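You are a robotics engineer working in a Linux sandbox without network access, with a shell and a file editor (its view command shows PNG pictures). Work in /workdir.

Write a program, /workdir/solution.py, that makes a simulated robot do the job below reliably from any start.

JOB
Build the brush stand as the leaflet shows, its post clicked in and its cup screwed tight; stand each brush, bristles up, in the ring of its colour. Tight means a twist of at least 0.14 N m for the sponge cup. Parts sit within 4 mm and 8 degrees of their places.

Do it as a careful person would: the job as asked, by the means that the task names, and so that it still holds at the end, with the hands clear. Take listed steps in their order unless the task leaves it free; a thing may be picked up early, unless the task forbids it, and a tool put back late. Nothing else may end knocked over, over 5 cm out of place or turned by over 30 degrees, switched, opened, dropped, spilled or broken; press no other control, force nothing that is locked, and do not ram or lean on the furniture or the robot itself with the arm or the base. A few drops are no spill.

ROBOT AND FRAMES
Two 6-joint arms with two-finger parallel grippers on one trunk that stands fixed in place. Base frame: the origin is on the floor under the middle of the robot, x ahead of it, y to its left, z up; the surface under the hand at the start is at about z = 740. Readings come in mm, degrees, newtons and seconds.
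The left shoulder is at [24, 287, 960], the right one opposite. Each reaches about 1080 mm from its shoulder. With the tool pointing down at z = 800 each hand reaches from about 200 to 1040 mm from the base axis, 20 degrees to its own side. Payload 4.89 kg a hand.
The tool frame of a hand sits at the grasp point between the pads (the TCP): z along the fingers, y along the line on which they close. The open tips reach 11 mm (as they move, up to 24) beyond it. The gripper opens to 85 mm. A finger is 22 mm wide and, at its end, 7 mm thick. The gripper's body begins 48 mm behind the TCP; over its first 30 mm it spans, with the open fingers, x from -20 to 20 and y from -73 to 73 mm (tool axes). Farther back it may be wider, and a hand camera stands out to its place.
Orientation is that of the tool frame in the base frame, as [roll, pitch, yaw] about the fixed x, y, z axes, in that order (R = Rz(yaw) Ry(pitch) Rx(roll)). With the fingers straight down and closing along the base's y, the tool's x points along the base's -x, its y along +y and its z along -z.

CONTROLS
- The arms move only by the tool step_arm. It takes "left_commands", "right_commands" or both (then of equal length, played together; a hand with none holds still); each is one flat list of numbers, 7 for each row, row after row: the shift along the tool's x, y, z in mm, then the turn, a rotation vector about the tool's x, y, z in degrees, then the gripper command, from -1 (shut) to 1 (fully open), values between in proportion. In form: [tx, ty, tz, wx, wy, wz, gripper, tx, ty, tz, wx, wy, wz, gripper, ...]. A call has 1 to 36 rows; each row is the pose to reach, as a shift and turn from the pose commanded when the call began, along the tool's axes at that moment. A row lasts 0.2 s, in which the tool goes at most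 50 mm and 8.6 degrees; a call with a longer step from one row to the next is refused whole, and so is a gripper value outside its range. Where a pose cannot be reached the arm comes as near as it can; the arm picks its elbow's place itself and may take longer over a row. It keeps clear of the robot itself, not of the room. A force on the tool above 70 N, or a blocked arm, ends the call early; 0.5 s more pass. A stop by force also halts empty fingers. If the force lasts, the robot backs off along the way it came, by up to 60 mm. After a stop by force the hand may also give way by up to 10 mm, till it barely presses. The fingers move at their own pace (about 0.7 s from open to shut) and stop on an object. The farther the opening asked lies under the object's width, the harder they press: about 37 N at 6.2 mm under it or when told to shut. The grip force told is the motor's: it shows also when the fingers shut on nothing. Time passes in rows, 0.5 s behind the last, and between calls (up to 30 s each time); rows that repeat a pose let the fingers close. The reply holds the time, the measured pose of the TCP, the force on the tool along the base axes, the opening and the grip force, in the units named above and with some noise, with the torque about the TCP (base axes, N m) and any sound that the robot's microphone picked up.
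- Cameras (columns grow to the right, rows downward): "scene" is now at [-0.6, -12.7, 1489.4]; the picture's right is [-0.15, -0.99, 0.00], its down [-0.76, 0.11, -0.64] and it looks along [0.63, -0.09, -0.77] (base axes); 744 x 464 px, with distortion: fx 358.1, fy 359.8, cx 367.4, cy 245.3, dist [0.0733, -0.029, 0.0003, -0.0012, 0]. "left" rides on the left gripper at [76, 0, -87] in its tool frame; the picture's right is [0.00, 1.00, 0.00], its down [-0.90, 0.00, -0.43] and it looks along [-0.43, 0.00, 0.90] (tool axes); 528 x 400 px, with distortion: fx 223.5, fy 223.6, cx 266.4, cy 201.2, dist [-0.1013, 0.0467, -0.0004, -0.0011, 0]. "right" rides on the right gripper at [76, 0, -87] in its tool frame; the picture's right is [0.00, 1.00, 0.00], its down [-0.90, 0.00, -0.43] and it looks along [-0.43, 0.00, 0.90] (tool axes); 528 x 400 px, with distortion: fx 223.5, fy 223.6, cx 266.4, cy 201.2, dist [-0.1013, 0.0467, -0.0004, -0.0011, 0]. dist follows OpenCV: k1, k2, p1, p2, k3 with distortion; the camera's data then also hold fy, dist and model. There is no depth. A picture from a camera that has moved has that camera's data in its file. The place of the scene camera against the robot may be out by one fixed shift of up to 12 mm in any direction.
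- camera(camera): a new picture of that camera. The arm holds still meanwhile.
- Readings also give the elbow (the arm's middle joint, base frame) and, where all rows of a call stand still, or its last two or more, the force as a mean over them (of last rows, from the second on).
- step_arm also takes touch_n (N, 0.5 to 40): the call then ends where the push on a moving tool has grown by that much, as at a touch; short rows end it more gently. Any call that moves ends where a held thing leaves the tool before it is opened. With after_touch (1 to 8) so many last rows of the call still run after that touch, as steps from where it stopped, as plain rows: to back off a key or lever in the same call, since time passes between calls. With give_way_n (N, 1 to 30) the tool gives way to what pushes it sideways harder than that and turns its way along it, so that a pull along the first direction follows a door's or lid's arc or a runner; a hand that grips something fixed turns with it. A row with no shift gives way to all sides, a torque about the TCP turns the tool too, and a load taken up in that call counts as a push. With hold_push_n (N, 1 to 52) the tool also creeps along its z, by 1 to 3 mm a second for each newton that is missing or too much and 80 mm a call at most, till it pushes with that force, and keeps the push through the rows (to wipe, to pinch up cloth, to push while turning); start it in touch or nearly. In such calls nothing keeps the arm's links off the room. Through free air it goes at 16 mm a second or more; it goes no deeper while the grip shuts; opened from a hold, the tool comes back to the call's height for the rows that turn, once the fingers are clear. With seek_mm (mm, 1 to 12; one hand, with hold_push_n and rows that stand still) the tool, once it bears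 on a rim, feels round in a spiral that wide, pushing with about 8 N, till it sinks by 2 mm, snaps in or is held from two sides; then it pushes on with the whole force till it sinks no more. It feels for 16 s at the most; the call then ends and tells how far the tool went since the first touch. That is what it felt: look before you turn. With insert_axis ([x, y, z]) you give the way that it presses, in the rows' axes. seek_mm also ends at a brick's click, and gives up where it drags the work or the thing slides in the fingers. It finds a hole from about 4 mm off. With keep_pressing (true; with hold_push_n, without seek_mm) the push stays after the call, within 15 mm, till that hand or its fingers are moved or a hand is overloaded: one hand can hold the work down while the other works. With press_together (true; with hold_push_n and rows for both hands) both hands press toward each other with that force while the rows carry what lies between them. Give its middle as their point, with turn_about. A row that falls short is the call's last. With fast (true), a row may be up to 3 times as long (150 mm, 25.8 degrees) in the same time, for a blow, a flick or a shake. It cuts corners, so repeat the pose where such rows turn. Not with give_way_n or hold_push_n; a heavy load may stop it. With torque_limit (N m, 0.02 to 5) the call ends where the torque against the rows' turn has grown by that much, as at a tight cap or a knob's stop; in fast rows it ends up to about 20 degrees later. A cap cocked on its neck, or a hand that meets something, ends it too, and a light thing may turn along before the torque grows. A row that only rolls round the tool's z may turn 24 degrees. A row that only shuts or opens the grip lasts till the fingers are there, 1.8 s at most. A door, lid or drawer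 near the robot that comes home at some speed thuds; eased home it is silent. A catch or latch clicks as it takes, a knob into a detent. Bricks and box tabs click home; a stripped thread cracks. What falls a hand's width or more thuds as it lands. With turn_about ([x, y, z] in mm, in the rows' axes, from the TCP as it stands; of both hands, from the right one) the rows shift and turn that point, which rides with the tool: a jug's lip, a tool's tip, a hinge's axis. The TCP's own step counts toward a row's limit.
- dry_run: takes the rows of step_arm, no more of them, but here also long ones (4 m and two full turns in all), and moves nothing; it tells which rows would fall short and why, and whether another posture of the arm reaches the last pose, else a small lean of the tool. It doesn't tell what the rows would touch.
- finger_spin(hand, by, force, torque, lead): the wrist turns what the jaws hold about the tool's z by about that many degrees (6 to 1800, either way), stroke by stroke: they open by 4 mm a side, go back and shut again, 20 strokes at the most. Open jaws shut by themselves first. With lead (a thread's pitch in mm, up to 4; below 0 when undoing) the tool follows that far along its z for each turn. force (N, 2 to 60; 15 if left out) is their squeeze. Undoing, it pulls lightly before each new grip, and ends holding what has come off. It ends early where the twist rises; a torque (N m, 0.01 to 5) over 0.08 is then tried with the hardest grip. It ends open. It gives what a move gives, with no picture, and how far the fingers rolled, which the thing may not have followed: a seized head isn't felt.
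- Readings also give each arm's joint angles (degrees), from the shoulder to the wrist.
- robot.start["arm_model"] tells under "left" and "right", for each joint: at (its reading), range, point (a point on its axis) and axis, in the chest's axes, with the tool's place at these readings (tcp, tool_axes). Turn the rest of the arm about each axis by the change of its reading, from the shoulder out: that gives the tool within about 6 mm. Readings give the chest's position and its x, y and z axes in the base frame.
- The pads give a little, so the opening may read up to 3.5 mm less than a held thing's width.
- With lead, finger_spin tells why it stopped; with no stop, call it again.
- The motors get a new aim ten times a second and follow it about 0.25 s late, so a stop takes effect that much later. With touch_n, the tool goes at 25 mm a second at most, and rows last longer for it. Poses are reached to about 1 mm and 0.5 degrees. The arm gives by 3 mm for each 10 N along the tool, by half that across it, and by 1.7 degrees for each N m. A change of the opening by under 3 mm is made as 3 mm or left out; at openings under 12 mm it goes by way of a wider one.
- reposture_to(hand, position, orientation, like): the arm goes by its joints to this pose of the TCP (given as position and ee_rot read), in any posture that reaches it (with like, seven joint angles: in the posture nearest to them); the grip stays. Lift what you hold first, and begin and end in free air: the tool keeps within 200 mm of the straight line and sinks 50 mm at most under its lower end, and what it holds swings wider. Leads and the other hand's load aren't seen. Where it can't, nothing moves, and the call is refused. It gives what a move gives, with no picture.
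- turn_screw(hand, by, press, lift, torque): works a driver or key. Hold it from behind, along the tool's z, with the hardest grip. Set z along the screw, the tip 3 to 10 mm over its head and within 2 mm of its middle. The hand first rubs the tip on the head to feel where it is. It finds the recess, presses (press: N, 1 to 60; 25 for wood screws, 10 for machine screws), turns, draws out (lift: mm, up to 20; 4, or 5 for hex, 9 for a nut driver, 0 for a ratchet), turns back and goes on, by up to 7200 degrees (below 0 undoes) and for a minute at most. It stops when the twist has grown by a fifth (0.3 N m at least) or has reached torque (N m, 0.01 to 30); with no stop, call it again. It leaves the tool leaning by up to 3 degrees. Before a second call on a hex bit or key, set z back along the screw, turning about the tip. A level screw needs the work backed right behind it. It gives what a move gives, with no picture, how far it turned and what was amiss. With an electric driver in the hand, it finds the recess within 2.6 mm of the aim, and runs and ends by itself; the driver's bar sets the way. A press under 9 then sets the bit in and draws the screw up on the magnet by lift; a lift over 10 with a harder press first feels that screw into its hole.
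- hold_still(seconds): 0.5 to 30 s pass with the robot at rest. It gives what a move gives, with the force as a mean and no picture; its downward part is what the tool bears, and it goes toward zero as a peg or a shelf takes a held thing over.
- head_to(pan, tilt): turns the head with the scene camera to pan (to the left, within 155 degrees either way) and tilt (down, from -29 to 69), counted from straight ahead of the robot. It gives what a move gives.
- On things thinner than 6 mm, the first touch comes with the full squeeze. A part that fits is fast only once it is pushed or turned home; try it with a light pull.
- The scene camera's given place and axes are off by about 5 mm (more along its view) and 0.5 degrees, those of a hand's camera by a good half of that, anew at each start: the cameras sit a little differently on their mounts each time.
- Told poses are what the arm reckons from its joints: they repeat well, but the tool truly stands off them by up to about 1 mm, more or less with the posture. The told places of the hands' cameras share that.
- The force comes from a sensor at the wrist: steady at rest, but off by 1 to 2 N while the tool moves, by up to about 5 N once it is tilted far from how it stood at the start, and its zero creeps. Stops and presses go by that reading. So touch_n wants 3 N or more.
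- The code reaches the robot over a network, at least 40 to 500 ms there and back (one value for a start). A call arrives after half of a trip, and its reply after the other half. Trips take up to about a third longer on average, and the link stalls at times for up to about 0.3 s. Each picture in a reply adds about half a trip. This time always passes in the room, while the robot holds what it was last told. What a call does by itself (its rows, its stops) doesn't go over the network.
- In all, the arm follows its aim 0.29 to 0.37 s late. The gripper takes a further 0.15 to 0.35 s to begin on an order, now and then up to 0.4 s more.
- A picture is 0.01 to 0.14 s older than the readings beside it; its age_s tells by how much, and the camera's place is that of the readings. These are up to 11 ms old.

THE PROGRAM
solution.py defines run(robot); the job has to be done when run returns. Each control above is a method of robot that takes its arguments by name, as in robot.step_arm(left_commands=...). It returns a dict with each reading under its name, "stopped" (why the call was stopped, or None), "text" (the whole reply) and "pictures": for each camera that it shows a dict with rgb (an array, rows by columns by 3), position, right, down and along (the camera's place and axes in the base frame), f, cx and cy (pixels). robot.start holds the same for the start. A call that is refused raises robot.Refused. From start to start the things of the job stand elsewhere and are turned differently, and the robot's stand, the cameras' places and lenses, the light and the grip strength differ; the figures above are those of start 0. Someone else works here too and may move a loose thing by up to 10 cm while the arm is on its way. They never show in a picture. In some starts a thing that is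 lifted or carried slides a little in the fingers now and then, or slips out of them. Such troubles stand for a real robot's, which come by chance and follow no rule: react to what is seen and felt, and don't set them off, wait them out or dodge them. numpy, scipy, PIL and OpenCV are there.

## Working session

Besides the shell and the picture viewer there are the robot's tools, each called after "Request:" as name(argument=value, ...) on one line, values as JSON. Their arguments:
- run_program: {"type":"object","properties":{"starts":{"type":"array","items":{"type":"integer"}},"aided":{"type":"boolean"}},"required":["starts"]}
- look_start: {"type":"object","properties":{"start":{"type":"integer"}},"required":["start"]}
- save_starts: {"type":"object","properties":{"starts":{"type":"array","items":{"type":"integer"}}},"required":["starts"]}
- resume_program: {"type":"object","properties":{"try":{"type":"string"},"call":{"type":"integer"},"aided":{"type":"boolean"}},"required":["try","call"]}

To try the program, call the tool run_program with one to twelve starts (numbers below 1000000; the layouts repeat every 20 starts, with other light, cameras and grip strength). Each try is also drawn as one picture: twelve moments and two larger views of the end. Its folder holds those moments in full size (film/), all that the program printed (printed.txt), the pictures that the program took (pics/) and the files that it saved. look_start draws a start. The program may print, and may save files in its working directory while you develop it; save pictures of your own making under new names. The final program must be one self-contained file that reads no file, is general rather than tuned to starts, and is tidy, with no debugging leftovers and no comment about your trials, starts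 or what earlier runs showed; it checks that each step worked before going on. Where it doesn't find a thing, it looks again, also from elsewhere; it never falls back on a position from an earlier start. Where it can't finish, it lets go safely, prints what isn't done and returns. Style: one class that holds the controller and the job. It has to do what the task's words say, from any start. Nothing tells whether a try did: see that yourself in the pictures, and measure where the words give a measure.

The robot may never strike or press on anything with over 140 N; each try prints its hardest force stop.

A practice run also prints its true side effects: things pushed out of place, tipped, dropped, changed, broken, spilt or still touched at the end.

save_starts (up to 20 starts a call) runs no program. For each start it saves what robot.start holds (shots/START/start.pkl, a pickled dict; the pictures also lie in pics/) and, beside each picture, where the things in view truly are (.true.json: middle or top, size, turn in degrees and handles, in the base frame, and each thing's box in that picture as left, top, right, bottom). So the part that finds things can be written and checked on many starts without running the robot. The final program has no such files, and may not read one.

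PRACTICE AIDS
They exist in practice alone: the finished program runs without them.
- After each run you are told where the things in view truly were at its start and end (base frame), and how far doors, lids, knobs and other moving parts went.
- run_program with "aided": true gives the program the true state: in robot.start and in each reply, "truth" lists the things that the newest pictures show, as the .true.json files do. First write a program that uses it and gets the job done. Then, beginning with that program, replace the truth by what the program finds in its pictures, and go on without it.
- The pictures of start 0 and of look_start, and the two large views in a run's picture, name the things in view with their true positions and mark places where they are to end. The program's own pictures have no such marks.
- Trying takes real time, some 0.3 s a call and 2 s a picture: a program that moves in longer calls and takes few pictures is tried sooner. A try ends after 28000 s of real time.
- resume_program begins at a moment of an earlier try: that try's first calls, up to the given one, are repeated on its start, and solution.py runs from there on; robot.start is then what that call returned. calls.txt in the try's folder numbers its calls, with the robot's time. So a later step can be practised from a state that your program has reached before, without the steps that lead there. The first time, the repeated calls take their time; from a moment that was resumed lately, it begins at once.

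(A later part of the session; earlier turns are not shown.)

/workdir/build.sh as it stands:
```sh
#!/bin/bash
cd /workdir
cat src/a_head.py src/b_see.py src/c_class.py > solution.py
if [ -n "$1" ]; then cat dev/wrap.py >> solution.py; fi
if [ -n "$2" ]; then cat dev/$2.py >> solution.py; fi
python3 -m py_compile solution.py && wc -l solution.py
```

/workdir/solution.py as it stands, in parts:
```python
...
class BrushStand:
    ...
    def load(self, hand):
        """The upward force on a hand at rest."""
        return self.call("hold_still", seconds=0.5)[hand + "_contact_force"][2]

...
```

Request:
run_program(starts=[1012,1013,1014,1015,1016,1017,1018,1019,1020,1021,1022,1023], aided=false)

```text
start 1012: the program ran to its end; ended at 994 s after 651 calls; force stops 0; side effects: none; picture: runs/045_start1012/film.png
truly, at the start (base frame, mm): black sleeve middle [457.0, 255.0, 774.0], turned -85.0 degrees; guide disc middle [628.0, 184.0, 766.0], turned -90.0 degrees; gold sleeve middle [519.0, 114.0, 776.0], turned -90.0 degrees; blending egg middle [461.0, 115.0, 783.0], turned -90.0 degrees; pink powder brush middle [616.0, -292.0, 832.0], turned -93.0 degrees; teal crease brush middle [470.0, -224.0, 820.0], turned -93.0 degrees; red blush brush middle [545.0, -228.0, 828.0], turned -93.0 degrees; yellow shadow brush middle [463.0, -344.0, 818.0], turned -93.0 degrees; purple buffing brush middle [538.0, -348.0, 826.0], turned -93.0 degrees; green brow brush middle [541.0, -288.0, 816.0], turned -93.0 degrees; blue contour brush middle [613.0, -352.0, 828.0], turned -93.0 degrees; orange smudge brush middle [466.0, -284.0, 816.0], turned -93.0 degrees; white highlight brush middle [619.0, -232.0, 830.0], turned -93.0 degrees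; gold post middle [524.0, 262.0, 805.0], turned -90.0 degrees; sponge cup middle [493.0, 180.0, 769.0], turned -90.0 degrees; parts board middle [576.0, 184.0, 748.0], turned -90.0 degrees
truly, at the end (base frame, mm): guide disc middle [576.0, -51.0, 808.0], turned -90.0 degrees; gold sleeve middle [572.0, -51.0, 838.0], turned -91.0 degrees; blending egg middle [571.0, -50.0, 905.0], turned -90.0 degrees; pink powder brush middle [516.0, -30.0, 832.0], turned -78.0 degrees; teal crease brush middle [542.0, 2.0, 820.0], turned -79.0 degrees; red blush brush middle [581.0, 9.0, 828.0], turned -48.0 degrees; yellow shadow brush middle [618.0, -12.0, 818.0], turned 149.0 degrees; purple buffing brush middle [633.0, -50.0, 826.0], turned -48.0 degrees; green brow brush middle [617.0, -89.0, 816.0], turned -49.0 degrees; blue contour brush middle [582.0, -110.0, 828.0], turned -2.0 degrees; orange smudge brush middle [541.0, -103.0, 816.0], turned 25.0 degrees; white highlight brush middle [515.0, -71.0, 830.0], turned -3.0 degrees; sponge cup middle [572.0, -50.0, 872.0], turned -153.0 degrees; purple pyjama shorts middle [610.0, -911.0, 773.0], its own corners (two of the hem, then the upper outer ends) [[559.0, -903.0, 741.0], [565.0, -1022.0, 741.0], [674.0, -1035.0, 745.0], [699.0, -885.0, 743.0]], the middle of its top edge [628.0, -990.0, 741.0], 18% lying open; brush block middle [541.0, -288.0, 758.0], turned -93.0 degrees; parts board middle [576.0, 184.0, 748.0], turned -90.0 degrees
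Trouble: the black sleeve is not where it was.
The stand is built and every brush stands in its ring.

start 1013: the program ran to its end; ended at 895 s after 566 calls; force stops 0; side effects: none; picture: runs/045_start1013/film.png
truly, at the start (base frame, mm): black sleeve middle [483.0, 326.0, 754.0], turned 32.0 degrees; guide disc middle [678.0, 173.0, 766.0], turned -95.0 degrees; gold sleeve middle [564.0, 112.0, 776.0], turned -95.0 degrees; blending egg middle [506.0, 117.0, 783.0], turned -95.0 degrees; pink powder brush middle [668.0, -282.0, 832.0], turned -83.0 degrees; teal crease brush middle [512.0, -240.0, 820.0], turned -83.0 degrees; red blush brush middle [586.0, -231.0, 828.0], turned -83.0 degrees; yellow shadow brush middle [526.0, -359.0, 818.0], turned -83.0 degrees; purple buffing brush middle [601.0, -350.0, 826.0], turned -83.0 degrees; green brow brush middle [593.0, -291.0, 816.0], turned -83.0 degrees; blue contour brush middle [675.0, -341.0, 828.0], turned -83.0 degrees; orange smudge brush middle [519.0, -300.0, 816.0], turned -83.0 degrees; white highlight brush middle [661.0, -222.0, 830.0], turned -83.0 degrees; gold post middle [580.0, 260.0, 805.0], turned -95.0 degrees; sponge cup middle [543.0, 179.0, 769.0], turned -95.0 degrees; brush block middle [593.0, -291.0, 758.0], turned -83.0 degrees
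truly, at the end (base frame, mm): guide disc middle [626.0, -50.0, 808.0], turned -90.0 degrees; gold sleeve middle [621.0, -50.0, 838.0], turned -96.0 degrees; blending egg middle [622.0, -51.0, 905.0], turned -111.0 degrees; pink powder brush middle [566.0, -29.0, 832.0], turned -39.0 degrees; teal crease brush middle [592.0, 3.0, 820.0], turned -89.0 degrees; red blush brush middle [632.0, 9.0, 828.0], turned -37.0 degrees; yellow shadow brush middle [669.0, -12.0, 818.0], turned 172.0 degrees; purple buffing brush middle [683.0, -50.0, 826.0], turned -56.0 degrees; green brow brush middle [667.0, -89.0, 816.0], turned -53.0 degrees; blue contour brush middle [632.0, -110.0, 828.0], turned 4.0 degrees; orange smudge brush middle [592.0, -103.0, 816.0], turned 17.0 degrees; white highlight brush middle [565.0, -71.0, 830.0], turned 5.0 degrees; sponge cup middle [622.0, -50.0, 872.0], turned -135.0 degrees; purple pyjama shorts middle [660.0, -911.0, 773.0], its own corners (two of the hem, then the upper outer ends) [[609.0, -902.0, 741.0], [616.0, -1022.0, 741.0], [724.0, -1034.0, 745.0], [750.0, -885.0, 743.0]], the middle of its top edge [679.0, -989.0, 741.0], 18% lying open; brush block middle [593.0, -291.0, 758.0], turned -83.0 degrees; parts board middle [626.0, 178.0, 748.0], turned -95.0 degrees
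The stand is built and every brush stands in its ring.

start 1014: the program ran to its end; ended at 1112 s after 607 calls; force stops 0; side effects: none; picture: runs/045_start1014/film.png
truly, at the start (base frame, mm): black sleeve middle [374.0, 385.0, 774.0], turned 72.0 degrees; guide disc middle [526.0, 284.0, 766.0], turned -101.0 degrees; gold sleeve middle [405.0, 237.0, 776.0], turned -101.0 degrees; blending egg middle [348.0, 248.0, 783.0], turned -101.0 degrees; pink powder brush middle [554.0, -192.0, 832.0], turned -93.0 degrees; teal crease brush middle [407.0, -125.0, 820.0], turned -93.0 degrees; red blush brush middle [482.0, -129.0, 828.0], turned -93.0 degrees; yellow shadow brush middle [402.0, -245.0, 818.0], turned -93.0 degrees; purple buffing brush middle [477.0, -249.0, 826.0], turned -93.0 degrees; green brow brush middle [479.0, -189.0, 816.0], turned -93.0 degrees; blue contour brush middle [551.0, -252.0, 828.0], turned -93.0 degrees; orange smudge brush middle [405.0, -185.0, 816.0], turned -93.0 degrees; white highlight brush middle [557.0, -132.0, 830.0], turned -93.0 degrees; gold post middle [439.0, 381.0, 805.0], turned -101.0 degrees; sponge cup middle [393.0, 306.0, 769.0], turned -101.0 degrees; parts board middle [475.0, 294.0, 748.0], turned -101.0 degrees
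truly, at the end (base frame, mm): guide disc middle [475.0, 49.0, 808.0], turned -90.0 degrees; gold sleeve middle [470.0, 50.0, 838.0], turned -103.0 degrees; blending egg middle [470.0, 49.0, 905.0], turned -117.0 degrees; pink powder brush middle [414.0, 71.0, 832.0], turned -63.0 degrees; teal crease brush middle [441.0, 102.0, 820.0], turned -79.0 degrees; red blush brush middle [481.0, 110.0, 828.0], turned -32.0 degrees; yellow shadow brush middle [516.0, 88.0, 818.0], turned 116.0 degrees; purple buffing brush middle [531.0, 51.0, 826.0], turned -49.0 degrees; green brow brush middle [516.0, 11.0, 816.0], turned -34.0 degrees; blue contour brush middle [481.0, -9.0, 828.0], turned -2.0 degrees; orange smudge brush middle [440.0, -2.0, 816.0], turned 16.0 degrees; white highlight brush middle [414.0, 30.0, 830.0], turned -15.0 degrees; sponge cup middle [471.0, 50.0, 872.0], turned -141.0 degrees; brush block middle [479.0, -189.0, 758.0], turned -93.0 degrees; parts board middle [475.0, 294.0, 748.0], turned -101.0 degrees
The stand is built and every brush stands in its ring.

start 1015: the program ran to its end; ended at 872 s after 569 calls; force stops 0; side effects: none; picture: runs/045_start1015/film.png
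truly, at the start (base frame, mm): black sleeve middle [493.0, 282.0, 774.0], turned 111.0 degrees; guide disc middle [637.0, 208.0, 766.0], turned -87.0 degrees; gold sleeve middle [532.0, 132.0, 776.0], turned -87.0 degrees; blending egg middle [409.0, 137.0, 761.0], turned -79.0 degrees; pink powder brush middle [623.0, -277.0, 832.0], turned -88.0 degrees; teal crease brush middle [472.0, -221.0, 820.0], turned -88.0 degrees; red blush brush middle [547.0, -219.0, 828.0], turned -88.0 degrees; yellow shadow brush middle [475.0, -341.0, 818.0], turned -88.0 degrees; purple buffing brush middle [550.0, -339.0, 826.0], turned -88.0 degrees; green brow brush middle [548.0, -279.0, 816.0], turned -88.0 degrees; blue contour brush middle [625.0, -337.0, 828.0], turned -88.0 degrees; orange smudge brush middle [473.0, -281.0, 816.0], turned -88.0 degrees; white highlight brush middle [621.0, -217.0, 830.0], turned -88.0 degrees; gold post middle [528.0, 280.0, 805.0], turned -87.0 degrees; sponge cup middle [458.0, 202.0, 769.0], turned 93.0 degrees; brush block middle [548.0, -279.0, 758.0], turned -88.0 degrees
truly, at the end (base frame, mm): guide disc middle [576.0, -50.0, 808.0], turned -90.0 degrees; gold sleeve middle [572.0, -50.0, 838.0], turned -103.0 degrees; blending egg middle [573.0, -51.0, 905.0], turned 71.0 degrees; pink powder brush middle [516.0, -30.0, 832.0], turned -44.0 degrees; teal crease brush middle [542.0, 1.0, 820.0], turned -89.0 degrees; red blush brush middle [582.0, 10.0, 828.0], turned -43.0 degrees; yellow shadow brush middle [619.0, -12.0, 818.0], turned 151.0 degrees; purple buffing brush middle [632.0, -49.0, 826.0], turned -59.0 degrees; green brow brush middle [618.0, -89.0, 816.0], turned -44.0 degrees; blue contour brush middle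 [583.0, -110.0, 828.0], turned 2.0 degrees; orange smudge brush middle [542.0, -102.0, 816.0], turned 31.0 degrees; white highlight brush middle [516.0, -71.0, 830.0], turned 1.0 degrees; sponge cup middle [572.0, -50.0, 872.0], turned 67.0 degrees; purple pyjama shorts middle [610.0, -911.0, 773.0], its own corners (two of the hem, then the upper outer ends) [[559.0, -903.0, 741.0], [565.0, -1022.0, 741.0], [674.0, -1035.0, 745.0], [699.0, -885.0, 743.0]], the middle of its top edge [628.0, -990.0, 741.0], 18% lying open; parts board middle [585.0, 205.0, 748.0], turned -87.0 degrees; brush block middle [548.0, -279.0, 758.0], turned -88.0 degrees
The stand is built and every brush stands in its ring.

start 1016: the program ran to its end; ended at 1032 s after 616 calls; force stops 0; side effects: none; picture: runs/045_start1016/film.png
truly, at the start (base frame, mm): black sleeve middle [455.0, 187.0, 774.0], turned 174.0 degrees; guide disc middle [628.0, 121.0, 766.0], turned -86.0 degrees; gold sleeve middle [525.0, 43.0, 776.0], turned -86.0 degrees; blending egg middle [467.0, 39.0, 783.0], turned -86.0 degrees; pink powder brush middle [638.0, -392.0, 832.0], turned -94.0 degrees; teal crease brush middle [493.0, -321.0, 820.0], turned -94.0 degrees; red blush brush middle [568.0, -327.0, 828.0], turned -94.0 degrees; yellow shadow brush middle [484.0, -441.0, 818.0], turned -94.0 degrees; purple buffing brush middle [559.0, -446.0, 826.0], turned -94.0 degrees; green brow brush middle [563.0, -387.0, 816.0], turned -94.0 degrees; blue contour brush middle [633.0, -452.0, 828.0], turned -94.0 degrees; orange smudge brush middle [488.0, -381.0, 816.0], turned -94.0 degrees; white highlight brush middle [642.0, -332.0, 830.0], turned -94.0 degrees; gold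 post middle [518.0, 191.0, 805.0], turned -86.0 degrees; sponge cup middle [494.0, 106.0, 769.0], turned -86.0 degrees; parts board middle [576.0, 117.0, 748.0], turned -86.0 degrees
truly, at the end (base frame, mm): guide disc middle [577.0, -149.0, 808.0], turned -90.0 degrees; gold sleeve middle [572.0, -150.0, 838.0], turned -104.0 degrees; blending egg middle [571.0, -148.0, 905.0], turned -108.0 degrees; pink powder brush middle [515.0, -130.0, 832.0], turned -86.0 degrees; teal crease brush middle [542.0, -97.0, 820.0], turned -88.0 degrees; red blush brush middle [582.0, -90.0, 828.0], turned -21.0 degrees; yellow shadow brush middle [619.0, -111.0, 818.0], turned 159.0 degrees; purple buffing brush middle [633.0, -149.0, 826.0], turned -49.0 degrees; green brow brush middle [619.0, -189.0, 816.0], turned 11.0 degrees; blue contour brush middle [584.0, -210.0, 828.0], turned 11.0 degrees; orange smudge brush middle [543.0, -202.0, 816.0], turned 42.0 degrees; white highlight brush middle [516.0, -171.0, 830.0], turned 1.0 degrees; sponge cup middle [572.0, -150.0, 872.0], turned -65.0 degrees; parts board middle [576.0, 117.0, 748.0], turned -86.0 degrees; purple pyjama shorts middle [610.0, -1011.0, 773.0], its own corners (two of the hem, then the upper outer ends) [[559.0, -1002.0, 741.0], [566.0, -1122.0, 741.0], [674.0, -1134.0, 745.0], [700.0, -985.0, 743.0]], the middle of its top edge [629.0, -1089.0, 741.0], 18% lying open; brush block middle [563.0, -387.0, 758.0], turned -94.0 degrees
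The stand is built and every brush stands in its ring.

start 1017: the program ran to its end; ended at 1097 s after 759 calls; force stops 0; side effects: none; picture: runs/045_start1017/film.png
truly, at the start (base frame, mm): black sleeve middle [416.0, 207.0, 774.0], turned 176.0 degrees; guide disc middle [528.0, 290.0, 766.0], turned -90.0 degrees; gold sleeve middle [406.0, 272.0, 776.0], turned -67.0 degrees; blending egg middle [295.0, 208.0, 758.0], turned 75.0 degrees; pink powder brush middle [553.0, -171.0, 832.0], turned -85.0 degrees; teal crease brush middle [399.0, -123.0, 820.0], turned -85.0 degrees; red blush brush middle [473.0, -117.0, 828.0], turned -85.0 degrees; yellow shadow brush middle [408.0, -243.0, 818.0], turned -85.0 degrees; purple buffing brush middle [483.0, -236.0, 826.0], turned -85.0 degrees; green brow brush middle [478.0, -177.0, 816.0], turned -85.0 degrees; blue contour brush middle [558.0, -230.0, 828.0], turned -85.0 degrees; orange smudge brush middle [403.0, -183.0, 816.0], turned -85.0 degrees; white highlight brush middle [548.0, -111.0, 830.0], turned -85.0 degrees; gold post middle [423.0, 368.0, 805.0], turned -90.0 degrees; sponge cup middle [342.0, 388.0, 769.0], turned 108.0 degrees; parts board middle [476.0, 290.0, 748.0], turned -90.0 degrees
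truly, at the end (base frame, mm): guide disc middle [476.0, 50.0, 808.0], turned -90.0 degrees; gold sleeve middle [471.0, 50.0, 838.0], turned -99.0 degrees; blending egg middle [471.0, 50.0, 905.0], turned -86.0 degrees; pink powder brush middle [415.0, 70.0, 832.0], turned -25.0 degrees; teal crease brush middle [442.0, 102.0, 820.0], turned -93.0 degrees; red blush brush middle [482.0, 108.0, 828.0], turned 170.0 degrees; yellow shadow brush middle [518.0, 89.0, 818.0], turned 125.0 degrees; purple buffing brush middle [532.0, 51.0, 826.0], turned -56.0 degrees; green brow brush middle [518.0, 12.0, 816.0], turned -48.0 degrees; blue contour brush middle [482.0, -9.0, 828.0], turned 4.0 degrees; orange smudge brush middle [441.0, -2.0, 816.0], turned 18.0 degrees; white highlight brush middle [416.0, 29.0, 830.0], turned -11.0 degrees; sponge cup middle [472.0, 50.0, 872.0], turned 68.0 degrees; parts board middle [476.0, 290.0, 748.0], turned -90.0 degrees; brush block middle [478.0, -177.0, 758.0], turned -85.0 degrees
Trouble: the left hand was held up.
The stand is built and every brush stands in its ring.

start 1018: the program ran to its end; ended at 1170 s after 652 calls; force stops 0; side effects: none; picture: runs/045_start1018/film.png
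truly, at the start (base frame, mm): black sleeve middle [447.0, 302.0, 774.0], turned 88.0 degrees; guide disc middle [633.0, 228.0, 766.0], turned -85.0 degrees; gold sleeve middle [530.0, 149.0, 776.0], turned -85.0 degrees; blending egg middle [463.0, 151.0, 783.0], turned -167.0 degrees; pink powder brush middle [646.0, -304.0, 832.0], turned -99.0 degrees; teal crease brush middle [507.0, -222.0, 820.0], turned -99.0 degrees; red blush brush middle [581.0, -234.0, 828.0], turned -99.0 degrees; yellow shadow brush middle [488.0, -341.0, 818.0], turned -99.0 degrees; purple buffing brush middle [563.0, -352.0, 826.0], turned -99.0 degrees; green brow brush middle [572.0, -293.0, 816.0], turned -99.0 degrees; blue contour brush middle [637.0, -364.0, 828.0], turned -99.0 degrees; orange smudge brush middle [497.0, -282.0, 816.0], turned -99.0 degrees; white highlight brush middle [655.0, -245.0, 830.0], turned -99.0 degrees; gold post middle [521.0, 296.0, 805.0], turned -85.0 degrees; sponge cup middle [464.0, 233.0, 769.0], turned -25.0 degrees; parts board middle [581.0, 223.0, 748.0], turned -85.0 degrees
truly, at the end (base frame, mm): guide disc middle [577.0, -50.0, 808.0], turned -90.0 degrees; gold sleeve middle [572.0, -49.0, 838.0], turned -100.0 degrees; blending egg middle [572.0, -49.0, 905.0], turned 178.0 degrees; pink powder brush middle [516.0, -30.0, 832.0], turned 141.0 degrees; teal crease brush middle [542.0, 3.0, 820.0], turned -89.0 degrees; red blush brush middle [583.0, 9.0, 828.0], turned 171.0 degrees; yellow shadow brush middle [618.0, -12.0, 818.0], turned 149.0 degrees; purple buffing brush middle [633.0, -50.0, 826.0], turned -58.0 degrees; green brow brush middle [618.0, -88.0, 816.0], turned -62.0 degrees; blue contour brush middle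 [584.0, -109.0, 828.0], turned 0.0 degrees; orange smudge brush middle [542.0, -102.0, 816.0], turned 17.0 degrees; white highlight brush middle [516.0, -71.0, 830.0], turned -16.0 degrees; sponge cup middle [572.0, -50.0, 872.0], turned -16.0 degrees; parts board middle [581.0, 223.0, 748.0], turned -85.0 degrees; purple pyjama shorts middle [610.0, -911.0, 773.0], its own corners (two of the hem, then the upper outer ends) [[559.0, -902.0, 741.0], [566.0, -1022.0, 741.0], [674.0, -1034.0, 745.0], [700.0, -885.0, 743.0]], the middle of its top edge [629.0, -989.0, 741.0], 18% lying open; brush block middle [571.0, -293.0, 758.0], turned -99.0 degrees
Trouble: the disc left the fingers.
The stand is built and every brush stands in its ring.

start 1019: the program ran to its end; ended at 907 s after 557 calls; force stops 0; side effects: none; picture: runs/045_start1019/film.png
truly, at the start (base frame, mm): black sleeve middle [467.0, 280.0, 774.0], turned -164.0 degrees; guide disc middle [640.0, 186.0, 766.0], turned -92.0 degrees; gold sleeve middle [529.0, 119.0, 776.0], turned -92.0 degrees; blending egg middle [471.0, 121.0, 783.0], turned -92.0 degrees; pink powder brush middle [638.0, -286.0, 832.0], turned -87.0 degrees; teal crease brush middle [485.0, -234.0, 820.0], turned -87.0 degrees; red blush brush middle [560.0, -230.0, 828.0], turned -87.0 degrees; yellow shadow brush middle [491.0, -353.0, 818.0], turned -87.0 degrees; purple buffing brush middle [566.0, -349.0, 826.0], turned -87.0 degrees; green brow brush middle [563.0, -290.0, 816.0], turned -87.0 degrees; blue contour brush middle [641.0, -346.0, 828.0], turned -87.0 degrees; orange smudge brush middle [488.0, -293.0, 816.0], turned -87.0 degrees; white highlight brush middle [634.0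, -226.0, 830.0], turned -87.0 degrees; gold post middle [537.0, 267.0, 805.0], turned -92.0 degrees; sponge cup middle [449.0, 184.0, 769.0], turned -36.0 degrees; brush block middle [562.0, -290.0, 758.0], turned -87.0 degrees
truly, at the end (base frame, mm): guide disc middle [576.0, -50.0, 808.0], turned -90.0 degrees; gold sleeve middle [572.0, -50.0, 838.0], turned -107.0 degrees; blending egg middle [571.0, -50.0, 905.0], turned -108.0 degrees; pink powder brush middle [516.0, -29.0, 832.0], turned -42.0 degrees; teal crease brush middle [542.0, 2.0, 820.0], turned -92.0 degrees; red blush brush middle [582.0, 9.0, 828.0], turned -42.0 degrees; yellow shadow brush middle [618.0, -12.0, 818.0], turned 152.0 degrees; purple buffing brush middle [632.0, -49.0, 826.0], turned -58.0 degrees; green brow brush middle [618.0, -88.0, 816.0], turned -42.0 degrees; blue contour brush middle [583.0, -109.0, 828.0], turned 3.0 degrees; orange smudge brush middle [541.0, -102.0, 816.0], turned 33.0 degrees; white highlight brush middle [516.0, -70.0, 830.0], turned 3.0 degrees; sponge cup middle [572.0, -50.0, 872.0], turned -33.0 degrees; purple pyjama shorts middle [610.0, -911.0, 773.0], its own corners (two of the hem, then the upper outer ends) [[559.0, -903.0, 741.0], [565.0, -1022.0, 741.0], [674.0, -1035.0, 745.0], [699.0, -885.0, 743.0]], the middle of its top edge [628.0, -990.0, 741.0], 18% lying open; brush block middle [563.0, -290.0, 758.0], turned -87.0 degrees; parts board middle [588.0, 188.0, 748.0], turned -92.0 degrees
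The stand is built and every brush stands in its ring.

start 1020: the program ran to its end; ended at 928 s after 578 calls; force stops 0; side effects: none; picture: runs/045_start1020/film.png
truly, at the start (base frame, mm): black sleeve middle [475.0, 265.0, 774.0], turned -143.0 degrees; guide disc middle [630.0, 183.0, 766.0], turned -90.0 degrees; gold sleeve middle [521.0, 113.0, 776.0], turned -90.0 degrees; blending egg middle [463.0, 113.0, 783.0], turned -90.0 degrees; pink powder brush middle [650.0, -292.0, 832.0], turned -86.0 degrees; teal crease brush middle [496.0, -242.0, 820.0], turned -86.0 degrees; red blush brush middle [571.0, -237.0, 828.0], turned -86.0 degrees; yellow shadow brush middle [504.0, -362.0, 818.0], turned -86.0 degrees; purple buffing brush middle [579.0, -357.0, 826.0], turned -86.0 degrees; green brow brush middle [575.0, -297.0, 816.0], turned -86.0 degrees; blue contour brush middle [654.0, -352.0, 828.0], turned -86.0 degrees; orange smudge brush middle [500.0, -302.0, 816.0], turned -86.0 degrees; white highlight brush middle [645.0, -232.0, 830.0], turned -86.0 degrees; gold post middle [525.0, 261.0, 805.0], turned -90.0 degrees; sponge cup middle [495.0, 178.0, 769.0], turned -90.0 degrees; brush block middle [574.0, -297.0, 758.0], turned -86.0 degrees
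truly, at the end (base frame, mm): guide disc middle [576.0, -50.0, 808.0], turned -90.0 degrees; gold sleeve middle [572.0, -51.0, 838.0], turned -90.0 degrees; blending egg middle [572.0, -50.0, 905.0], turned -90.0 degrees; pink powder brush middle [515.0, -30.0, 832.0], turned -41.0 degrees; teal crease brush middle [543.0, 2.0, 820.0], turned -88.0 degrees; red blush brush middle [582.0, 9.0, 828.0], turned -40.0 degrees; yellow shadow brush middle [618.0, -12.0, 818.0], turned 149.0 degrees; purple buffing brush middle [632.0, -49.0, 826.0], turned -57.0 degrees; green brow brush middle [618.0, -89.0, 816.0], turned -41.0 degrees; blue contour brush middle [583.0, -110.0, 828.0], turned 3.0 degrees; orange smudge brush middle [542.0, -102.0, 816.0], turned 34.0 degrees; white highlight brush middle [516.0, -70.0, 830.0], turned 2.0 degrees; sponge cup middle [572.0, -50.0, 872.0], turned -130.0 degrees; purple pyjama shorts middle [610.0, -911.0, 773.0], its own corners (two of the hem, then the upper outer ends) [[559.0, -902.0, 741.0], [566.0, -1022.0, 741.0], [674.0, -1034.0, 745.0], [700.0, -885.0, 743.0]], the middle of its top edge [629.0, -989.0, 741.0], 18% lying open; brush block middle [574.0, -297.0, 758.0], turned -86.0 degrees; parts board middle [578.0, 183.0, 748.0], turned -90.0 degrees
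The stand is built and every brush stands in its ring.

start 1021: the program ran to its end; ended at 957 s after 602 calls; force stops 0; side effects: none; picture: runs/045_start1021/film.png
truly, at the start (base frame, mm): black sleeve middle [446.0, 270.0, 774.0], turned 137.0 degrees; guide disc middle [634.0, 233.0, 766.0], turned -91.0 degrees; gold sleeve middle [495.0, 239.0, 776.0], turned 170.0 degrees; blending egg middle [466.0, 167.0, 783.0], turned -91.0 degrees; pink powder brush middle [619.0, -222.0, 832.0], turned -85.0 degrees; teal crease brush middle [465.0, -175.0, 820.0], turned -85.0 degrees; red blush brush middle [540.0, -169.0, 828.0], turned -85.0 degrees; yellow shadow brush middle [475.0, -295.0, 818.0], turned -85.0 degrees; purple buffing brush middle [550.0, -288.0, 826.0], turned -85.0 degrees; green brow brush middle [545.0, -229.0, 816.0], turned -85.0 degrees; blue contour brush middle [624.0, -282.0, 828.0], turned -85.0 degrees; orange smudge brush middle [470.0, -235.0, 816.0], turned -85.0 degrees; white highlight brush middle [614.0, -163.0, 830.0], turned -85.0 degrees; gold post middle [531.0, 313.0, 805.0], turned -91.0 degrees; sponge cup middle [440.0, 365.0, 758.0], turned 44.0 degrees; brush block middle [544.0, -229.0, 758.0], turned -85.0 degrees
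truly, at the end (base frame, mm): guide disc middle [577.0, 1.0, 808.0], turned -90.0 degrees; gold sleeve middle [573.0, 0.0, 838.0], turned 125.0 degrees; blending egg middle [572.0, 1.0, 905.0], turned -107.0 degrees; pink powder brush middle [516.0, 21.0, 832.0], turned -40.0 degrees; teal crease brush middle [542.0, 52.0, 820.0], turned -89.0 degrees; red blush brush middle [582.0, 60.0, 828.0], turned -39.0 degrees; yellow shadow brush middle [619.0, 39.0, 818.0], turned 147.0 degrees; purple buffing brush middle [633.0, 1.0, 826.0], turned -59.0 degrees; green brow brush middle [619.0, -38.0, 816.0], turned -40.0 degrees; blue contour brush middle [583.0, -59.0, 828.0], turned 4.0 degrees; orange smudge brush middle [542.0, -53.0, 816.0], turned 17.0 degrees; white highlight brush middle [517.0, -20.0, 830.0], turned 1.0 degrees; sponge cup middle [572.0, 0.0, 872.0], turned -84.0 degrees; purple pyjama shorts middle [610.0, -861.0, 773.0], its own corners (two of the hem, then the upper outer ends) [[559.0, -853.0, 741.0], [565.0, -972.0, 741.0], [674.0, -985.0, 745.0], [699.0, -835.0, 743.0]], the middle of its top edge [628.0, -940.0, 741.0], 18% lying open; brush block middle [544.0, -229.0, 758.0], turned -85.0 degrees; parts board middle [582.0, 234.0, 748.0], turned -91.0 degrees
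The stand is built and every brush stands in its ring.

start 1022: the program ran to its end; ended at 966 s after 586 calls; force stops 0; side effects: none; picture: runs/045_start1022/film.png
truly, at the start (base frame, mm): black sleeve middle [416.0, 342.0, 774.0], turned -166.0 degrees; guide disc middle [586.0, 260.0, 766.0], turned -88.0 degrees; gold sleeve middle [397.0, 244.0, 776.0], turned 68.0 degrees; blending egg middle [420.0, 185.0, 783.0], turned -88.0 degrees; pink powder brush middle [590.0, -223.0, 832.0], turned -87.0 degrees; teal crease brush middle [437.0, -171.0, 820.0], turned -87.0 degrees; red blush brush middle [512.0, -167.0, 828.0], turned -87.0 degrees; yellow shadow brush middle [444.0, -291.0, 818.0], turned -87.0 degrees; purple buffing brush middle [519.0, -287.0, 826.0], turned -87.0 degrees; green brow brush middle [515.0, -227.0, 816.0], turned -87.0 degrees; blue contour brush middle [594.0, -282.0, 828.0], turned -87.0 degrees; orange smudge brush middle [440.0, -231.0, 816.0], turned -87.0 degrees; white highlight brush middle [587.0, -163.0, 830.0], turned -87.0 degrees; gold post middle [479.0, 335.0, 805.0], turned -88.0 degrees; sponge cup middle [451.0, 251.0, 769.0], turned -88.0 degrees; parts board middle [534.0, 258.0, 748.0], turned -88.0 degrees
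truly, at the end (base frame, mm): guide disc middle [525.0, 0.0, 808.0], turned -89.0 degrees; gold sleeve middle [520.0, 0.0, 838.0], turned 68.0 degrees; blending egg middle [521.0, 1.0, 904.0], turned -104.0 degrees; pink powder brush middle [464.0, 19.0, 832.0], turned -41.0 degrees; teal crease brush middle [491.0, 51.0, 820.0], turned -89.0 degrees; red blush brush middle [530.0, 59.0, 828.0], turned -40.0 degrees; yellow shadow brush middle [567.0, 38.0, 818.0], turned 151.0 degrees; purple buffing brush middle [580.0, 1.0, 826.0], turned -59.0 degrees; green brow brush middle [567.0, -38.0, 816.0], turned -41.0 degrees; blue contour brush middle [532.0, -60.0, 828.0], turned 4.0 degrees; orange smudge brush middle [491.0, -53.0, 816.0], turned 33.0 degrees; white highlight brush middle [465.0, -21.0, 830.0], turned -13.0 degrees; sponge cup middle [521.0, 0.0, 872.0], turned 79.0 degrees; purple pyjama shorts middle [560.0, -861.0, 773.0], its own corners (two of the hem, then the upper outer ends) [[509.0, -853.0, 741.0], [515.0, -972.0, 741.0], [624.0, -985.0, 745.0], [649.0, -835.0, 743.0]], the middle of its top edge [578.0, -940.0, 741.0], 18% lying open; parts board middle [534.0, 258.0, 748.0], turned -88.0 degrees; brush block middle [515.0, -227.0, 758.0], turned -87.0 degrees
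The stand is built and every brush stands in its ring.

start 1023: the program ran to its end; ended at 970 s after 556 calls; force stops 0; side effects: none; picture: runs/045_start1023/film.png
truly, at the start (base frame, mm): black sleeve middle [582.0, 180.0, 774.0], turned -113.0 degrees; guide disc middle [739.0, 256.0, 766.0], turned -99.0 degrees; gold sleeve middle [809.0, 112.0, 776.0], turned 133.0 degrees; blending egg middle [561.0, 120.0, 783.0], turned -90.0 degrees; pink powder brush middle [732.0, -304.0, 832.0], turned -89.0 degrees; teal crease brush middle [581.0, -247.0, 820.0], turned -89.0 degrees; red blush brush middle [656.0, -245.0, 828.0], turned -89.0 degrees; yellow shadow brush middle [583.0, -367.0, 818.0], turned -89.0 degrees; purple buffing brush middle [658.0, -365.0, 826.0], turned -89.0 degrees; green brow brush middle [657.0, -305.0, 816.0], turned -89.0 degrees; blue contour brush middle [733.0, -364.0, 828.0], turned -89.0 degrees; orange smudge brush middle [582.0, -307.0, 816.0], turned -89.0 degrees; white highlight brush middle [731.0, -244.0, 830.0], turned -89.0 degrees; gold post middle [623.0, 268.0, 805.0], turned -90.0 degrees; sponge cup middle [686.0, 119.0, 769.0], turned 69.0 degrees; brush block middle [657.0, -306.0, 758.0], turned -89.0 degrees
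truly, at the end (base frame, mm): guide disc middle [676.0, -51.0, 808.0], turned -90.0 degrees; gold sleeve middle [672.0, -51.0, 838.0], turned 118.0 degrees; blending egg middle [671.0, -51.0, 905.0], turned -106.0 degrees; pink powder brush middle [615.0, -30.0, 832.0], turned -45.0 degrees; teal crease brush middle [642.0, 2.0, 820.0], turned -89.0 degrees; red blush brush middle [682.0, 8.0, 828.0], turned -43.0 degrees; yellow shadow brush middle [718.0, -12.0, 818.0], turned -165.0 degrees; purple buffing brush middle [731.0, -50.0, 826.0], turned -59.0 degrees; green brow brush middle [718.0, -90.0, 816.0], turned -44.0 degrees; blue contour brush middle [682.0, -109.0, 828.0], turned 1.0 degrees; orange smudge brush middle [641.0, -102.0, 816.0], turned 15.0 degrees; white highlight brush middle [615.0, -71.0, 830.0], turned 1.0 degrees; sponge cup middle [672.0, -50.0, 872.0], turned -2.0 degrees; brush block middle [657.0, -306.0, 758.0], turned -89.0 degrees; purple pyjama shorts middle [710.0, -911.0, 773.0], its own corners (two of the hem, then the upper outer ends) [[659.0, -903.0, 741.0], [665.0, -1022.0, 741.0], [774.0, -1035.0, 745.0], [799.0, -885.0, 743.0]], the middle of its top edge [728.0, -990.0, 741.0], 18% lying open; parts board middle [676.0, 190.0, 748.0], turned -90.0 degrees
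The stand is built and every brush stands in its ring.
```

```bash
cd /workdir; cat runs/045_start1017/printed.txt; grep -v -E "s (step_arm|camera|dry_run|hold_still)$" runs/045_start1017/calls.txt | cut -c1-200 | head -20; ls runs/045_start1017 runs/045_start1017/film; ls runs/045_start1017/pics | wc -l; cmp solution.py solution_045.py && echo same
```

```text
Trouble: the left hand was held up.
The stand is built and every brush stands in its ring.
344 457.0 s finger_spin
345 520.3 s finger_spin
runs/045_start1017:
calls.txt
film
film.png
pics
printed.txt
solution.py

runs/045_start1017/film:
00_0s.png
01_36s.png
02_76s.png
03_113s.png
04_164s.png
05_228s.png
06_317s.png
07_520s.png
08_714s.png
09_838s.png
10_981s.png
11_1097s.png
256
same
```

View /workdir/runs/045_start1017/film.png

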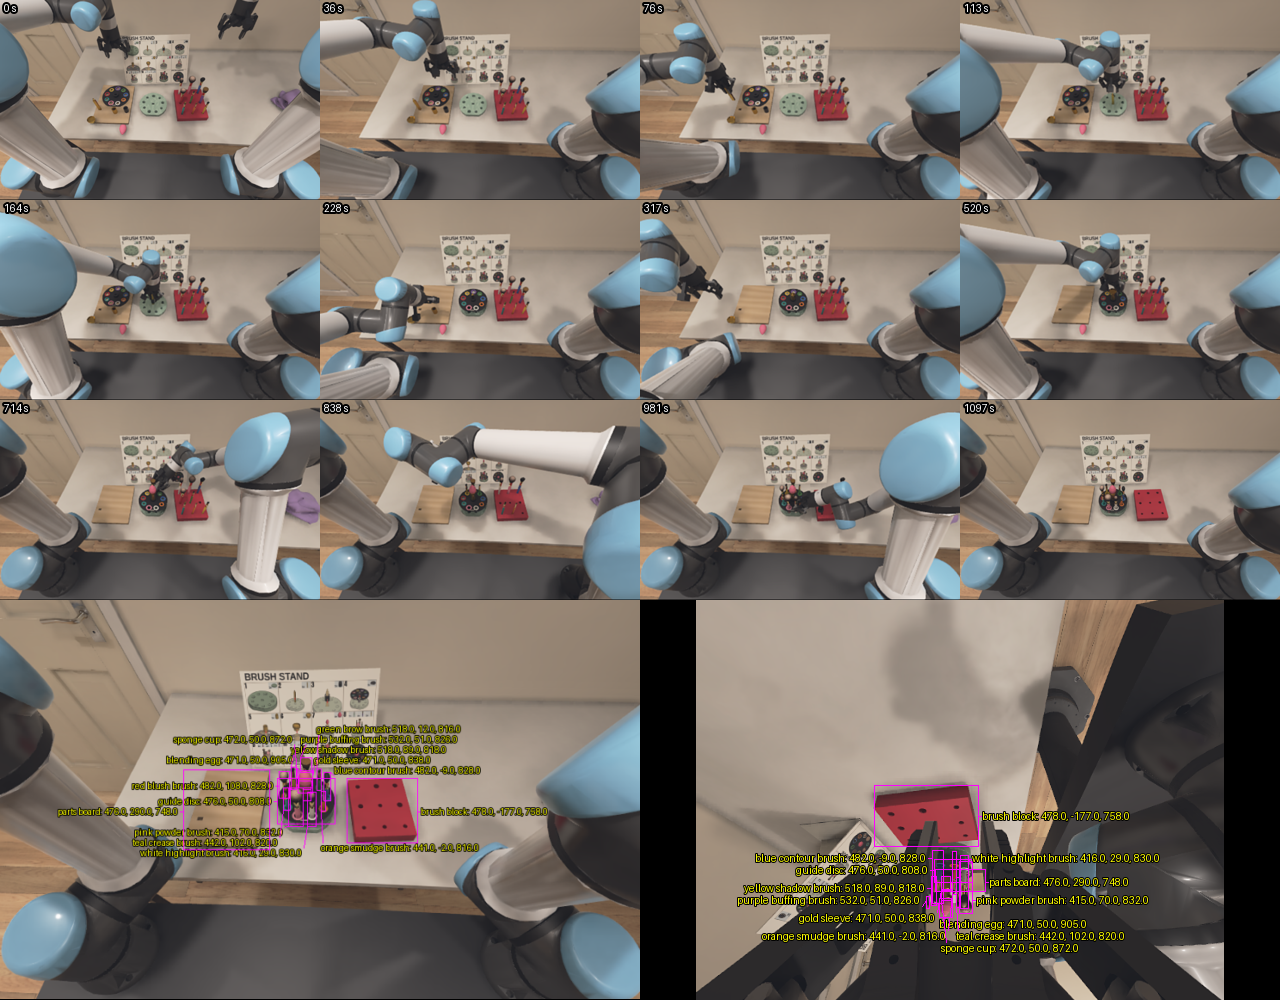

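```bash
cd /workdir && cat dev/e16.py | head -20; ./build.sh dev e16
```

```text
# parts only
def _experiment(job):
    persist0 = job.persist
    class Enough(Exception): pass
    def persist(hand, name):
        if name in BRUSHES: raise Enough('parts done')
        return persist0(hand, name)
    job.persist = persist
    try: job.run()
    except Enough as e: print('END', e, len(job.done))
1973 solution.py
```

Request:
run_program(starts=[1017,1012], aided=true)

```text
start 1017: the program ran to its end; ended at 598 s after 417 calls; force stops 0; side effects: none; picture: runs/046_start1017/film.png
truly, at the start (base frame, mm): black sleeve middle [416.0, 207.0, 774.0], turned 176.0 degrees; guide disc middle [528.0, 290.0, 766.0], turned -90.0 degrees; gold sleeve middle [406.0, 272.0, 776.0], turned -67.0 degrees; blending egg middle [295.0, 208.0, 758.0], turned 75.0 degrees; pink powder brush middle [553.0, -171.0, 832.0], turned -85.0 degrees; teal crease brush middle [399.0, -123.0, 820.0], turned -85.0 degrees; red blush brush middle [473.0, -117.0, 828.0], turned -85.0 degrees; yellow shadow brush middle [408.0, -243.0, 818.0], turned -85.0 degrees; purple buffing brush middle [483.0, -236.0, 826.0], turned -85.0 degrees; green brow brush middle [478.0, -177.0, 816.0], turned -85.0 degrees; blue contour brush middle [558.0, -230.0, 828.0], turned -85.0 degrees; orange smudge brush middle [403.0, -183.0, 816.0], turned -85.0 degrees; white highlight brush middle [548.0, -111.0, 830.0], turned -85.0 degrees; gold post middle [423.0, 368.0, 805.0], turned -90.0 degrees; sponge cup middle [342.0, 388.0, 769.0], turned 108.0 degrees; parts board middle [476.0, 290.0, 748.0], turned -90.0 degrees
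truly, at the end (base frame, mm): guide disc middle [476.0, 50.0, 808.0], turned -90.0 degrees; gold sleeve middle [472.0, 49.0, 838.0], turned -96.0 degrees; blending egg middle [472.0, 50.0, 905.0], turned -86.0 degrees; pink powder brush middle [553.0, -171.0, 832.0], turned -85.0 degrees; teal crease brush middle [399.0, -123.0, 820.0], turned -85.0 degrees; red blush brush middle [473.0, -117.0, 828.0], turned -85.0 degrees; yellow shadow brush middle [408.0, -243.0, 818.0], turned -85.0 degrees; purple buffing brush middle [483.0, -236.0, 826.0], turned -85.0 degrees; green brow brush middle [478.0, -177.0, 816.0], turned -85.0 degrees; blue contour brush middle [558.0, -230.0, 828.0], turned -85.0 degrees; orange smudge brush middle [403.0, -183.0, 816.0], turned -85.0 degrees; white highlight brush middle [548.0, -111.0, 830.0], turned -85.0 degrees; sponge cup middle [472.0, 50.0, 872.0], turned 51.0 degrees; marble foot middle [476.0, 50.0, 751.0], turned -90.0 degrees; brush block middle [478.0, -177.0, 758.0], turned -85.0 degrees; purple pyjama shorts middle [510.0, -811.0, 773.0], its own corners (two of the hem, then the upper outer ends) [[459.0, -802.0, 741.0], [466.0, -922.0, 741.0], [574.0, -935.0, 745.0], [600.0, -785.0, 743.0]], the middle of its top edge [529.0, -889.0, 741.0], 18% lying open
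END parts done 6
real 390 cpu 49

start 1012: the program ran to its end; ended at 479 s after 300 calls; force stops 0; side effects: none; picture: runs/046_start1012/film.png
truly, at the start (base frame, mm): black sleeve middle [457.0, 255.0, 774.0], turned -85.0 degrees; guide disc middle [628.0, 184.0, 766.0], turned -90.0 degrees; gold sleeve middle [519.0, 114.0, 776.0], turned -90.0 degrees; blending egg middle [461.0, 115.0, 783.0], turned -90.0 degrees; pink powder brush middle [616.0, -292.0, 832.0], turned -93.0 degrees; teal crease brush middle [470.0, -224.0, 820.0], turned -93.0 degrees; red blush brush middle [545.0, -228.0, 828.0], turned -93.0 degrees; yellow shadow brush middle [463.0, -344.0, 818.0], turned -93.0 degrees; purple buffing brush middle [538.0, -348.0, 826.0], turned -93.0 degrees; green brow brush middle [541.0, -288.0, 816.0], turned -93.0 degrees; blue contour brush middle [613.0, -352.0, 828.0], turned -93.0 degrees; orange smudge brush middle [466.0, -284.0, 816.0], turned -93.0 degrees; white highlight brush middle [619.0, -232.0, 830.0], turned -93.0 degrees; gold post middle [524.0, 262.0, 805.0], turned -90.0 degrees; sponge cup middle [493.0, 180.0, 769.0], turned -90.0 degrees; parts board middle [576.0, 184.0, 748.0], turned -90.0 degrees
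truly, at the end (base frame, mm): guide disc middle [576.0, -51.0, 808.0], turned -90.0 degrees; gold sleeve middle [571.0, -51.0, 838.0], turned -91.0 degrees; blending egg middle [571.0, -51.0, 905.0], turned -91.0 degrees; pink powder brush middle [616.0, -292.0, 832.0], turned -93.0 degrees; teal crease brush middle [470.0, -224.0, 820.0], turned -93.0 degrees; red blush brush middle [545.0, -228.0, 828.0], turned -93.0 degrees; yellow shadow brush middle [463.0, -344.0, 818.0], turned -93.0 degrees; purple buffing brush middle [538.0, -348.0, 826.0], turned -93.0 degrees; green brow brush middle [541.0, -288.0, 816.0], turned -93.0 degrees; blue contour brush middle [613.0, -352.0, 828.0], turned -93.0 degrees; orange smudge brush middle [466.0, -284.0, 816.0], turned -93.0 degrees; white highlight brush middle [619.0, -232.0, 830.0], turned -93.0 degrees; sponge cup middle [572.0, -50.0, 872.0], turned -131.0 degrees; marble foot middle [576.0, -50.0, 751.0], turned -90.0 degrees; brush block middle [541.0, -288.0, 758.0], turned -93.0 degrees; purple pyjama shorts middle [610.0, -911.0, 773.0], its own corners (two of the hem, then the upper outer ends) [[559.0, -903.0, 741.0], [565.0, -1022.0, 741.0], [674.0, -1035.0, 745.0], [699.0, -885.0, 743.0]], the middle of its top edge [628.0, -990.0, 741.0], 18% lying open
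END parts done 6
real 314 cpu 24
```

```bash
cd /workdir && cp solution_045.py solution.py && grep finger_spin runs/046_start1017/calls.txt; python3 - <<'EOF'
import json,glob
def tr(run,a,b):
    T={int(l.split()[0]):float(l.split()[1]) for l in open(run+'/calls.txt')}
    cams=[T[int(l.split()[0])] for l in open(run+'/calls.txt') if l.split()[3]=='camera']
    out=[]
    for f in sorted(glob.glob(run+'/pics/*.json')):
        if 'true' in f: continue
        d=json.load(open(f)); out.append((f.split('/')[-1][:-5],[round(x) for x in d['position']]))
    return cams,out
cams,out=tr('runs/045_start1017',0,0); print(len(cams),len(out),out[:5])
out=[o for o in out if not o[0].startswith('000')]
for t,o in zip(cams,out):
    if 200<t<470: print(t,*o,end=' | ')
print(); print()
cams,out=tr('runs/045_start1012',0,0); out=[o for o in out if not o[0].startswith('000')]
for t,o in zip(cams,out):
    if 90<t<250: print(t,*o,end=' | ')
EOF
```

```text
272 383.2 s finger_spin
273 437.3 s finger_spin
274 450.9 s finger_spin
125 128 [('000_left', [515, 235, 1100]), ('000_right', [565, -316, 1184]), ('000_scene', [-8, 4, 1480]), ('009_right', [318, -108, 1050]), ('014_right', [339, -267, 1050])]
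204.0 197_left [394, 50, 1011] | 204.3 198_right [432, -456, 1067] | 217.5 205_left [394, 50, 982] | 224.5 212_left [337, 388, 949] | 227.9 217_left [272, 272, 950] | 231.3 221_left [338, 156, 948] | 237.8 227_left [328, 271, 947] | 240.5 230_left [328, 272, 911] | 243.0 232_left [328, 272, 881] | 250.9 238_left [404, 88, 1017] | 269.0 248_left [402, 87, 1008] | 273.7 254_left [354, 249, 1021] | 289.4 269_right [395, -15, 1097] | 294.1 274_right [377, 84, 1096] | 306.3 284_left [268, 179, 1077] | 308.5 288_left [397, 180, 1077] | 311.1 292_left [397, 400, 1077] | 313.4 296_left [267, 400, 1077] | 322.0 306_left [274, 272, 942] | 333.2 319_left [341, 520, 941] | 344.8 329_left [340, 254, 942] | 348.7 337_left [275, 272, 942] | 360.0 351_left [340, 522, 942] | 371.6 361_left [341, 254, 942] | 378.3 367_left [266, 369, 941] | 381.0 369_left [268, 370, 906] | 383.4 371_left [267, 370, 876] | 394.2 379_left [404, 88, 1013] | 

109.7 112_left [496, -53, 989] | 115.2 118_left [392, 367, 946] | 119.9 124_left [325, 252, 947] | 123.3 128_left [391, 136, 948] | 129.3 135_left [381, 253, 950] | 131.9 138_left [382, 253, 915] | 148.2 151_right [496, -117, 1038] | 152.9 156_right [479, -19, 1039] | 165.3 166_left [371, 71, 1077] | 167.4 171_left [500, 71, 1077] | 170.0 175_left [500, 292, 1077] | 172.2 179_left [370, 291, 1077] | 181.2 185_left [443, 326, 947] | 184.5 189_left [377, 211, 947] | 187.1 194_left [395, 276, 947] | 190.3 198_left [444, 326, 946] | 193.6 202_left [378, 211, 948] | 196.2 206_left [396, 277, 947] | 203.7 214_left [473, 145, 950] | 206.4 216_left [473, 145, 915] | 208.9 219_left [473, 146, 885] | 219.8 226_left [506, -14, 1022] | 236.0 235_left [507, -14, 976] | 243.8 243_left [558, 296, 939] | 247.2 248_left [492, 180, 939] | 
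```

```bash
cd /workdir && sed -n 248,268p runs/045_start1017/calls.txt | tr '\n' ';'
```

```text
248 306.1 s step_arm;249 306.3 s camera;250 306.5 s dry_run;251 306.6 s dry_run;252 308.4 s step_arm;253 308.5 s camera;254 308.7 s dry_run;255 308.9 s dry_run;256 311.0 s step_arm;257 311.1 s camera;258 311.4 s dry_run;259 311.5 s dry_run;260 313.2 s step_arm;261 313.4 s camera;262 316.7 s dry_run;263 316.9 s dry_run;264 317.0 s dry_run;265 317.1 s dry_run;266 317.2 s dry_run;267 317.4 s dry_run;268 320.3 s step_arm;
```

```bash
cd /workdir && awk '$2>=268 && $2<=290' runs/045_start1017/calls.txt | tr '\n' ';'
```

```text
215 268.8 s step_arm;216 269.0 s camera;217 269.3 s dry_run;218 269.4 s dry_run;219 271.0 s step_arm;220 273.6 s step_arm;221 273.7 s camera;222 273.9 s dry_run;223 274.1 s dry_run;224 276.6 s step_arm;225 277.9 s step_arm;226 278.9 s step_arm;227 279.0 s dry_run;228 280.6 s step_arm;229 282.7 s step_arm;230 283.8 s step_arm;231 284.0 s dry_run;232 284.2 s dry_run;233 285.5 s step_arm;234 289.3 s step_arm;235 289.4 s camera;236 289.6 s dry_run;237 289.7 s dry_run;
```

```bash
cd /workdir && cat > solution.py <<'EOF'
def run(robot):
    s = robot.start
    print({k: s.get(k) for k in ('t', 'left_position', 'left_ee_rot', 'left_joint angles', 'left_contact_force', 'left_elbow', 'stopped')})
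    print([l for l in s['text'].split('\n') if not l.startswith(('left_', 'right_', 'chest', 'head', 't:'))])
EOF
```

```text
(no output)
```

Request:
resume_program(try="045_start1017", call=225, aided=true)

```text
start 1017: the program ran to its end; ended at 278 s after 0 calls; force stops 0; side effects: none; picture: runs/047_start1017/film.png
truly, at the start (base frame, mm): black sleeve middle [416.0, 207.0, 774.0], turned 176.0 degrees; guide disc middle [528.0, 290.0, 766.0], turned -90.0 degrees; gold sleeve middle [406.0, 272.0, 776.0], turned -67.0 degrees; blending egg middle [295.0, 208.0, 758.0], turned 75.0 degrees; pink powder brush middle [553.0, -171.0, 832.0], turned -85.0 degrees; teal crease brush middle [399.0, -123.0, 820.0], turned -85.0 degrees; red blush brush middle [473.0, -117.0, 828.0], turned -85.0 degrees; yellow shadow brush middle [408.0, -243.0, 818.0], turned -85.0 degrees; purple buffing brush middle [483.0, -236.0, 826.0], turned -85.0 degrees; green brow brush middle [478.0, -177.0, 816.0], turned -85.0 degrees; blue contour brush middle [558.0, -230.0, 828.0], turned -85.0 degrees; orange smudge brush middle [403.0, -183.0, 816.0], turned -85.0 degrees; white highlight brush middle [548.0, -111.0, 830.0], turned -85.0 degrees; gold post middle [423.0, 368.0, 805.0], turned -90.0 degrees; sponge cup middle [342.0, 388.0, 769.0], turned 108.0 degrees; parts board middle [476.0, 290.0, 748.0], turned -90.0 degrees
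truly, at the end (base frame, mm): black sleeve middle [472.0, 50.0, 780.0], turned 173.0 degrees; guide disc middle [476.0, 50.0, 808.0], turned -90.0 degrees; gold sleeve middle [471.0, 50.0, 838.0], turned -99.0 degrees; blending egg middle [295.0, 208.0, 758.0], turned 75.0 degrees; pink powder brush middle [553.0, -171.0, 832.0], turned -85.0 degrees; teal crease brush middle [399.0, -123.0, 820.0], turned -85.0 degrees; red blush brush middle [473.0, -117.0, 828.0], turned -85.0 degrees; yellow shadow brush middle [408.0, -243.0, 818.0], turned -85.0 degrees; purple buffing brush middle [483.0, -236.0, 826.0], turned -85.0 degrees; green brow brush middle [478.0, -177.0, 816.0], turned -85.0 degrees; blue contour brush middle [558.0, -230.0, 828.0], turned -85.0 degrees; orange smudge brush middle [403.0, -183.0, 816.0], turned -85.0 degrees; white highlight brush middle [548.0, -111.0, 830.0], turned -85.0 degrees; gold post middle [472.0, 50.0, 807.0], turned -90.0 degrees; sponge cup middle [342.0, 388.0, 769.0], turned 108.0 degrees; parts board middle [476.0, 290.0, 748.0], turned -90.0 degrees
{'t': 277.9, 'left_position': [328.5, 408.7, 938.7], 'left_ee_rot': [-180.0, 27.9, 119.8], 'left_joint angles': [-58.0, -43.3, 0.0, 146.9, 89.5, 65.7, -121.3], 'left_contact_force': [0.2, 1.0, 0.0], 'left_elbow': [-87.9, 168.9, 1269.0], 'stopped': None}
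["left hand out of reach, approached as far as the arm can: row 3 (row 3: the arm would meet the robot's body; short by 20.0 mm and 0.0 degrees)", "left joints allow a turn about the tool's z of: [50.0, -170.0]"]
```

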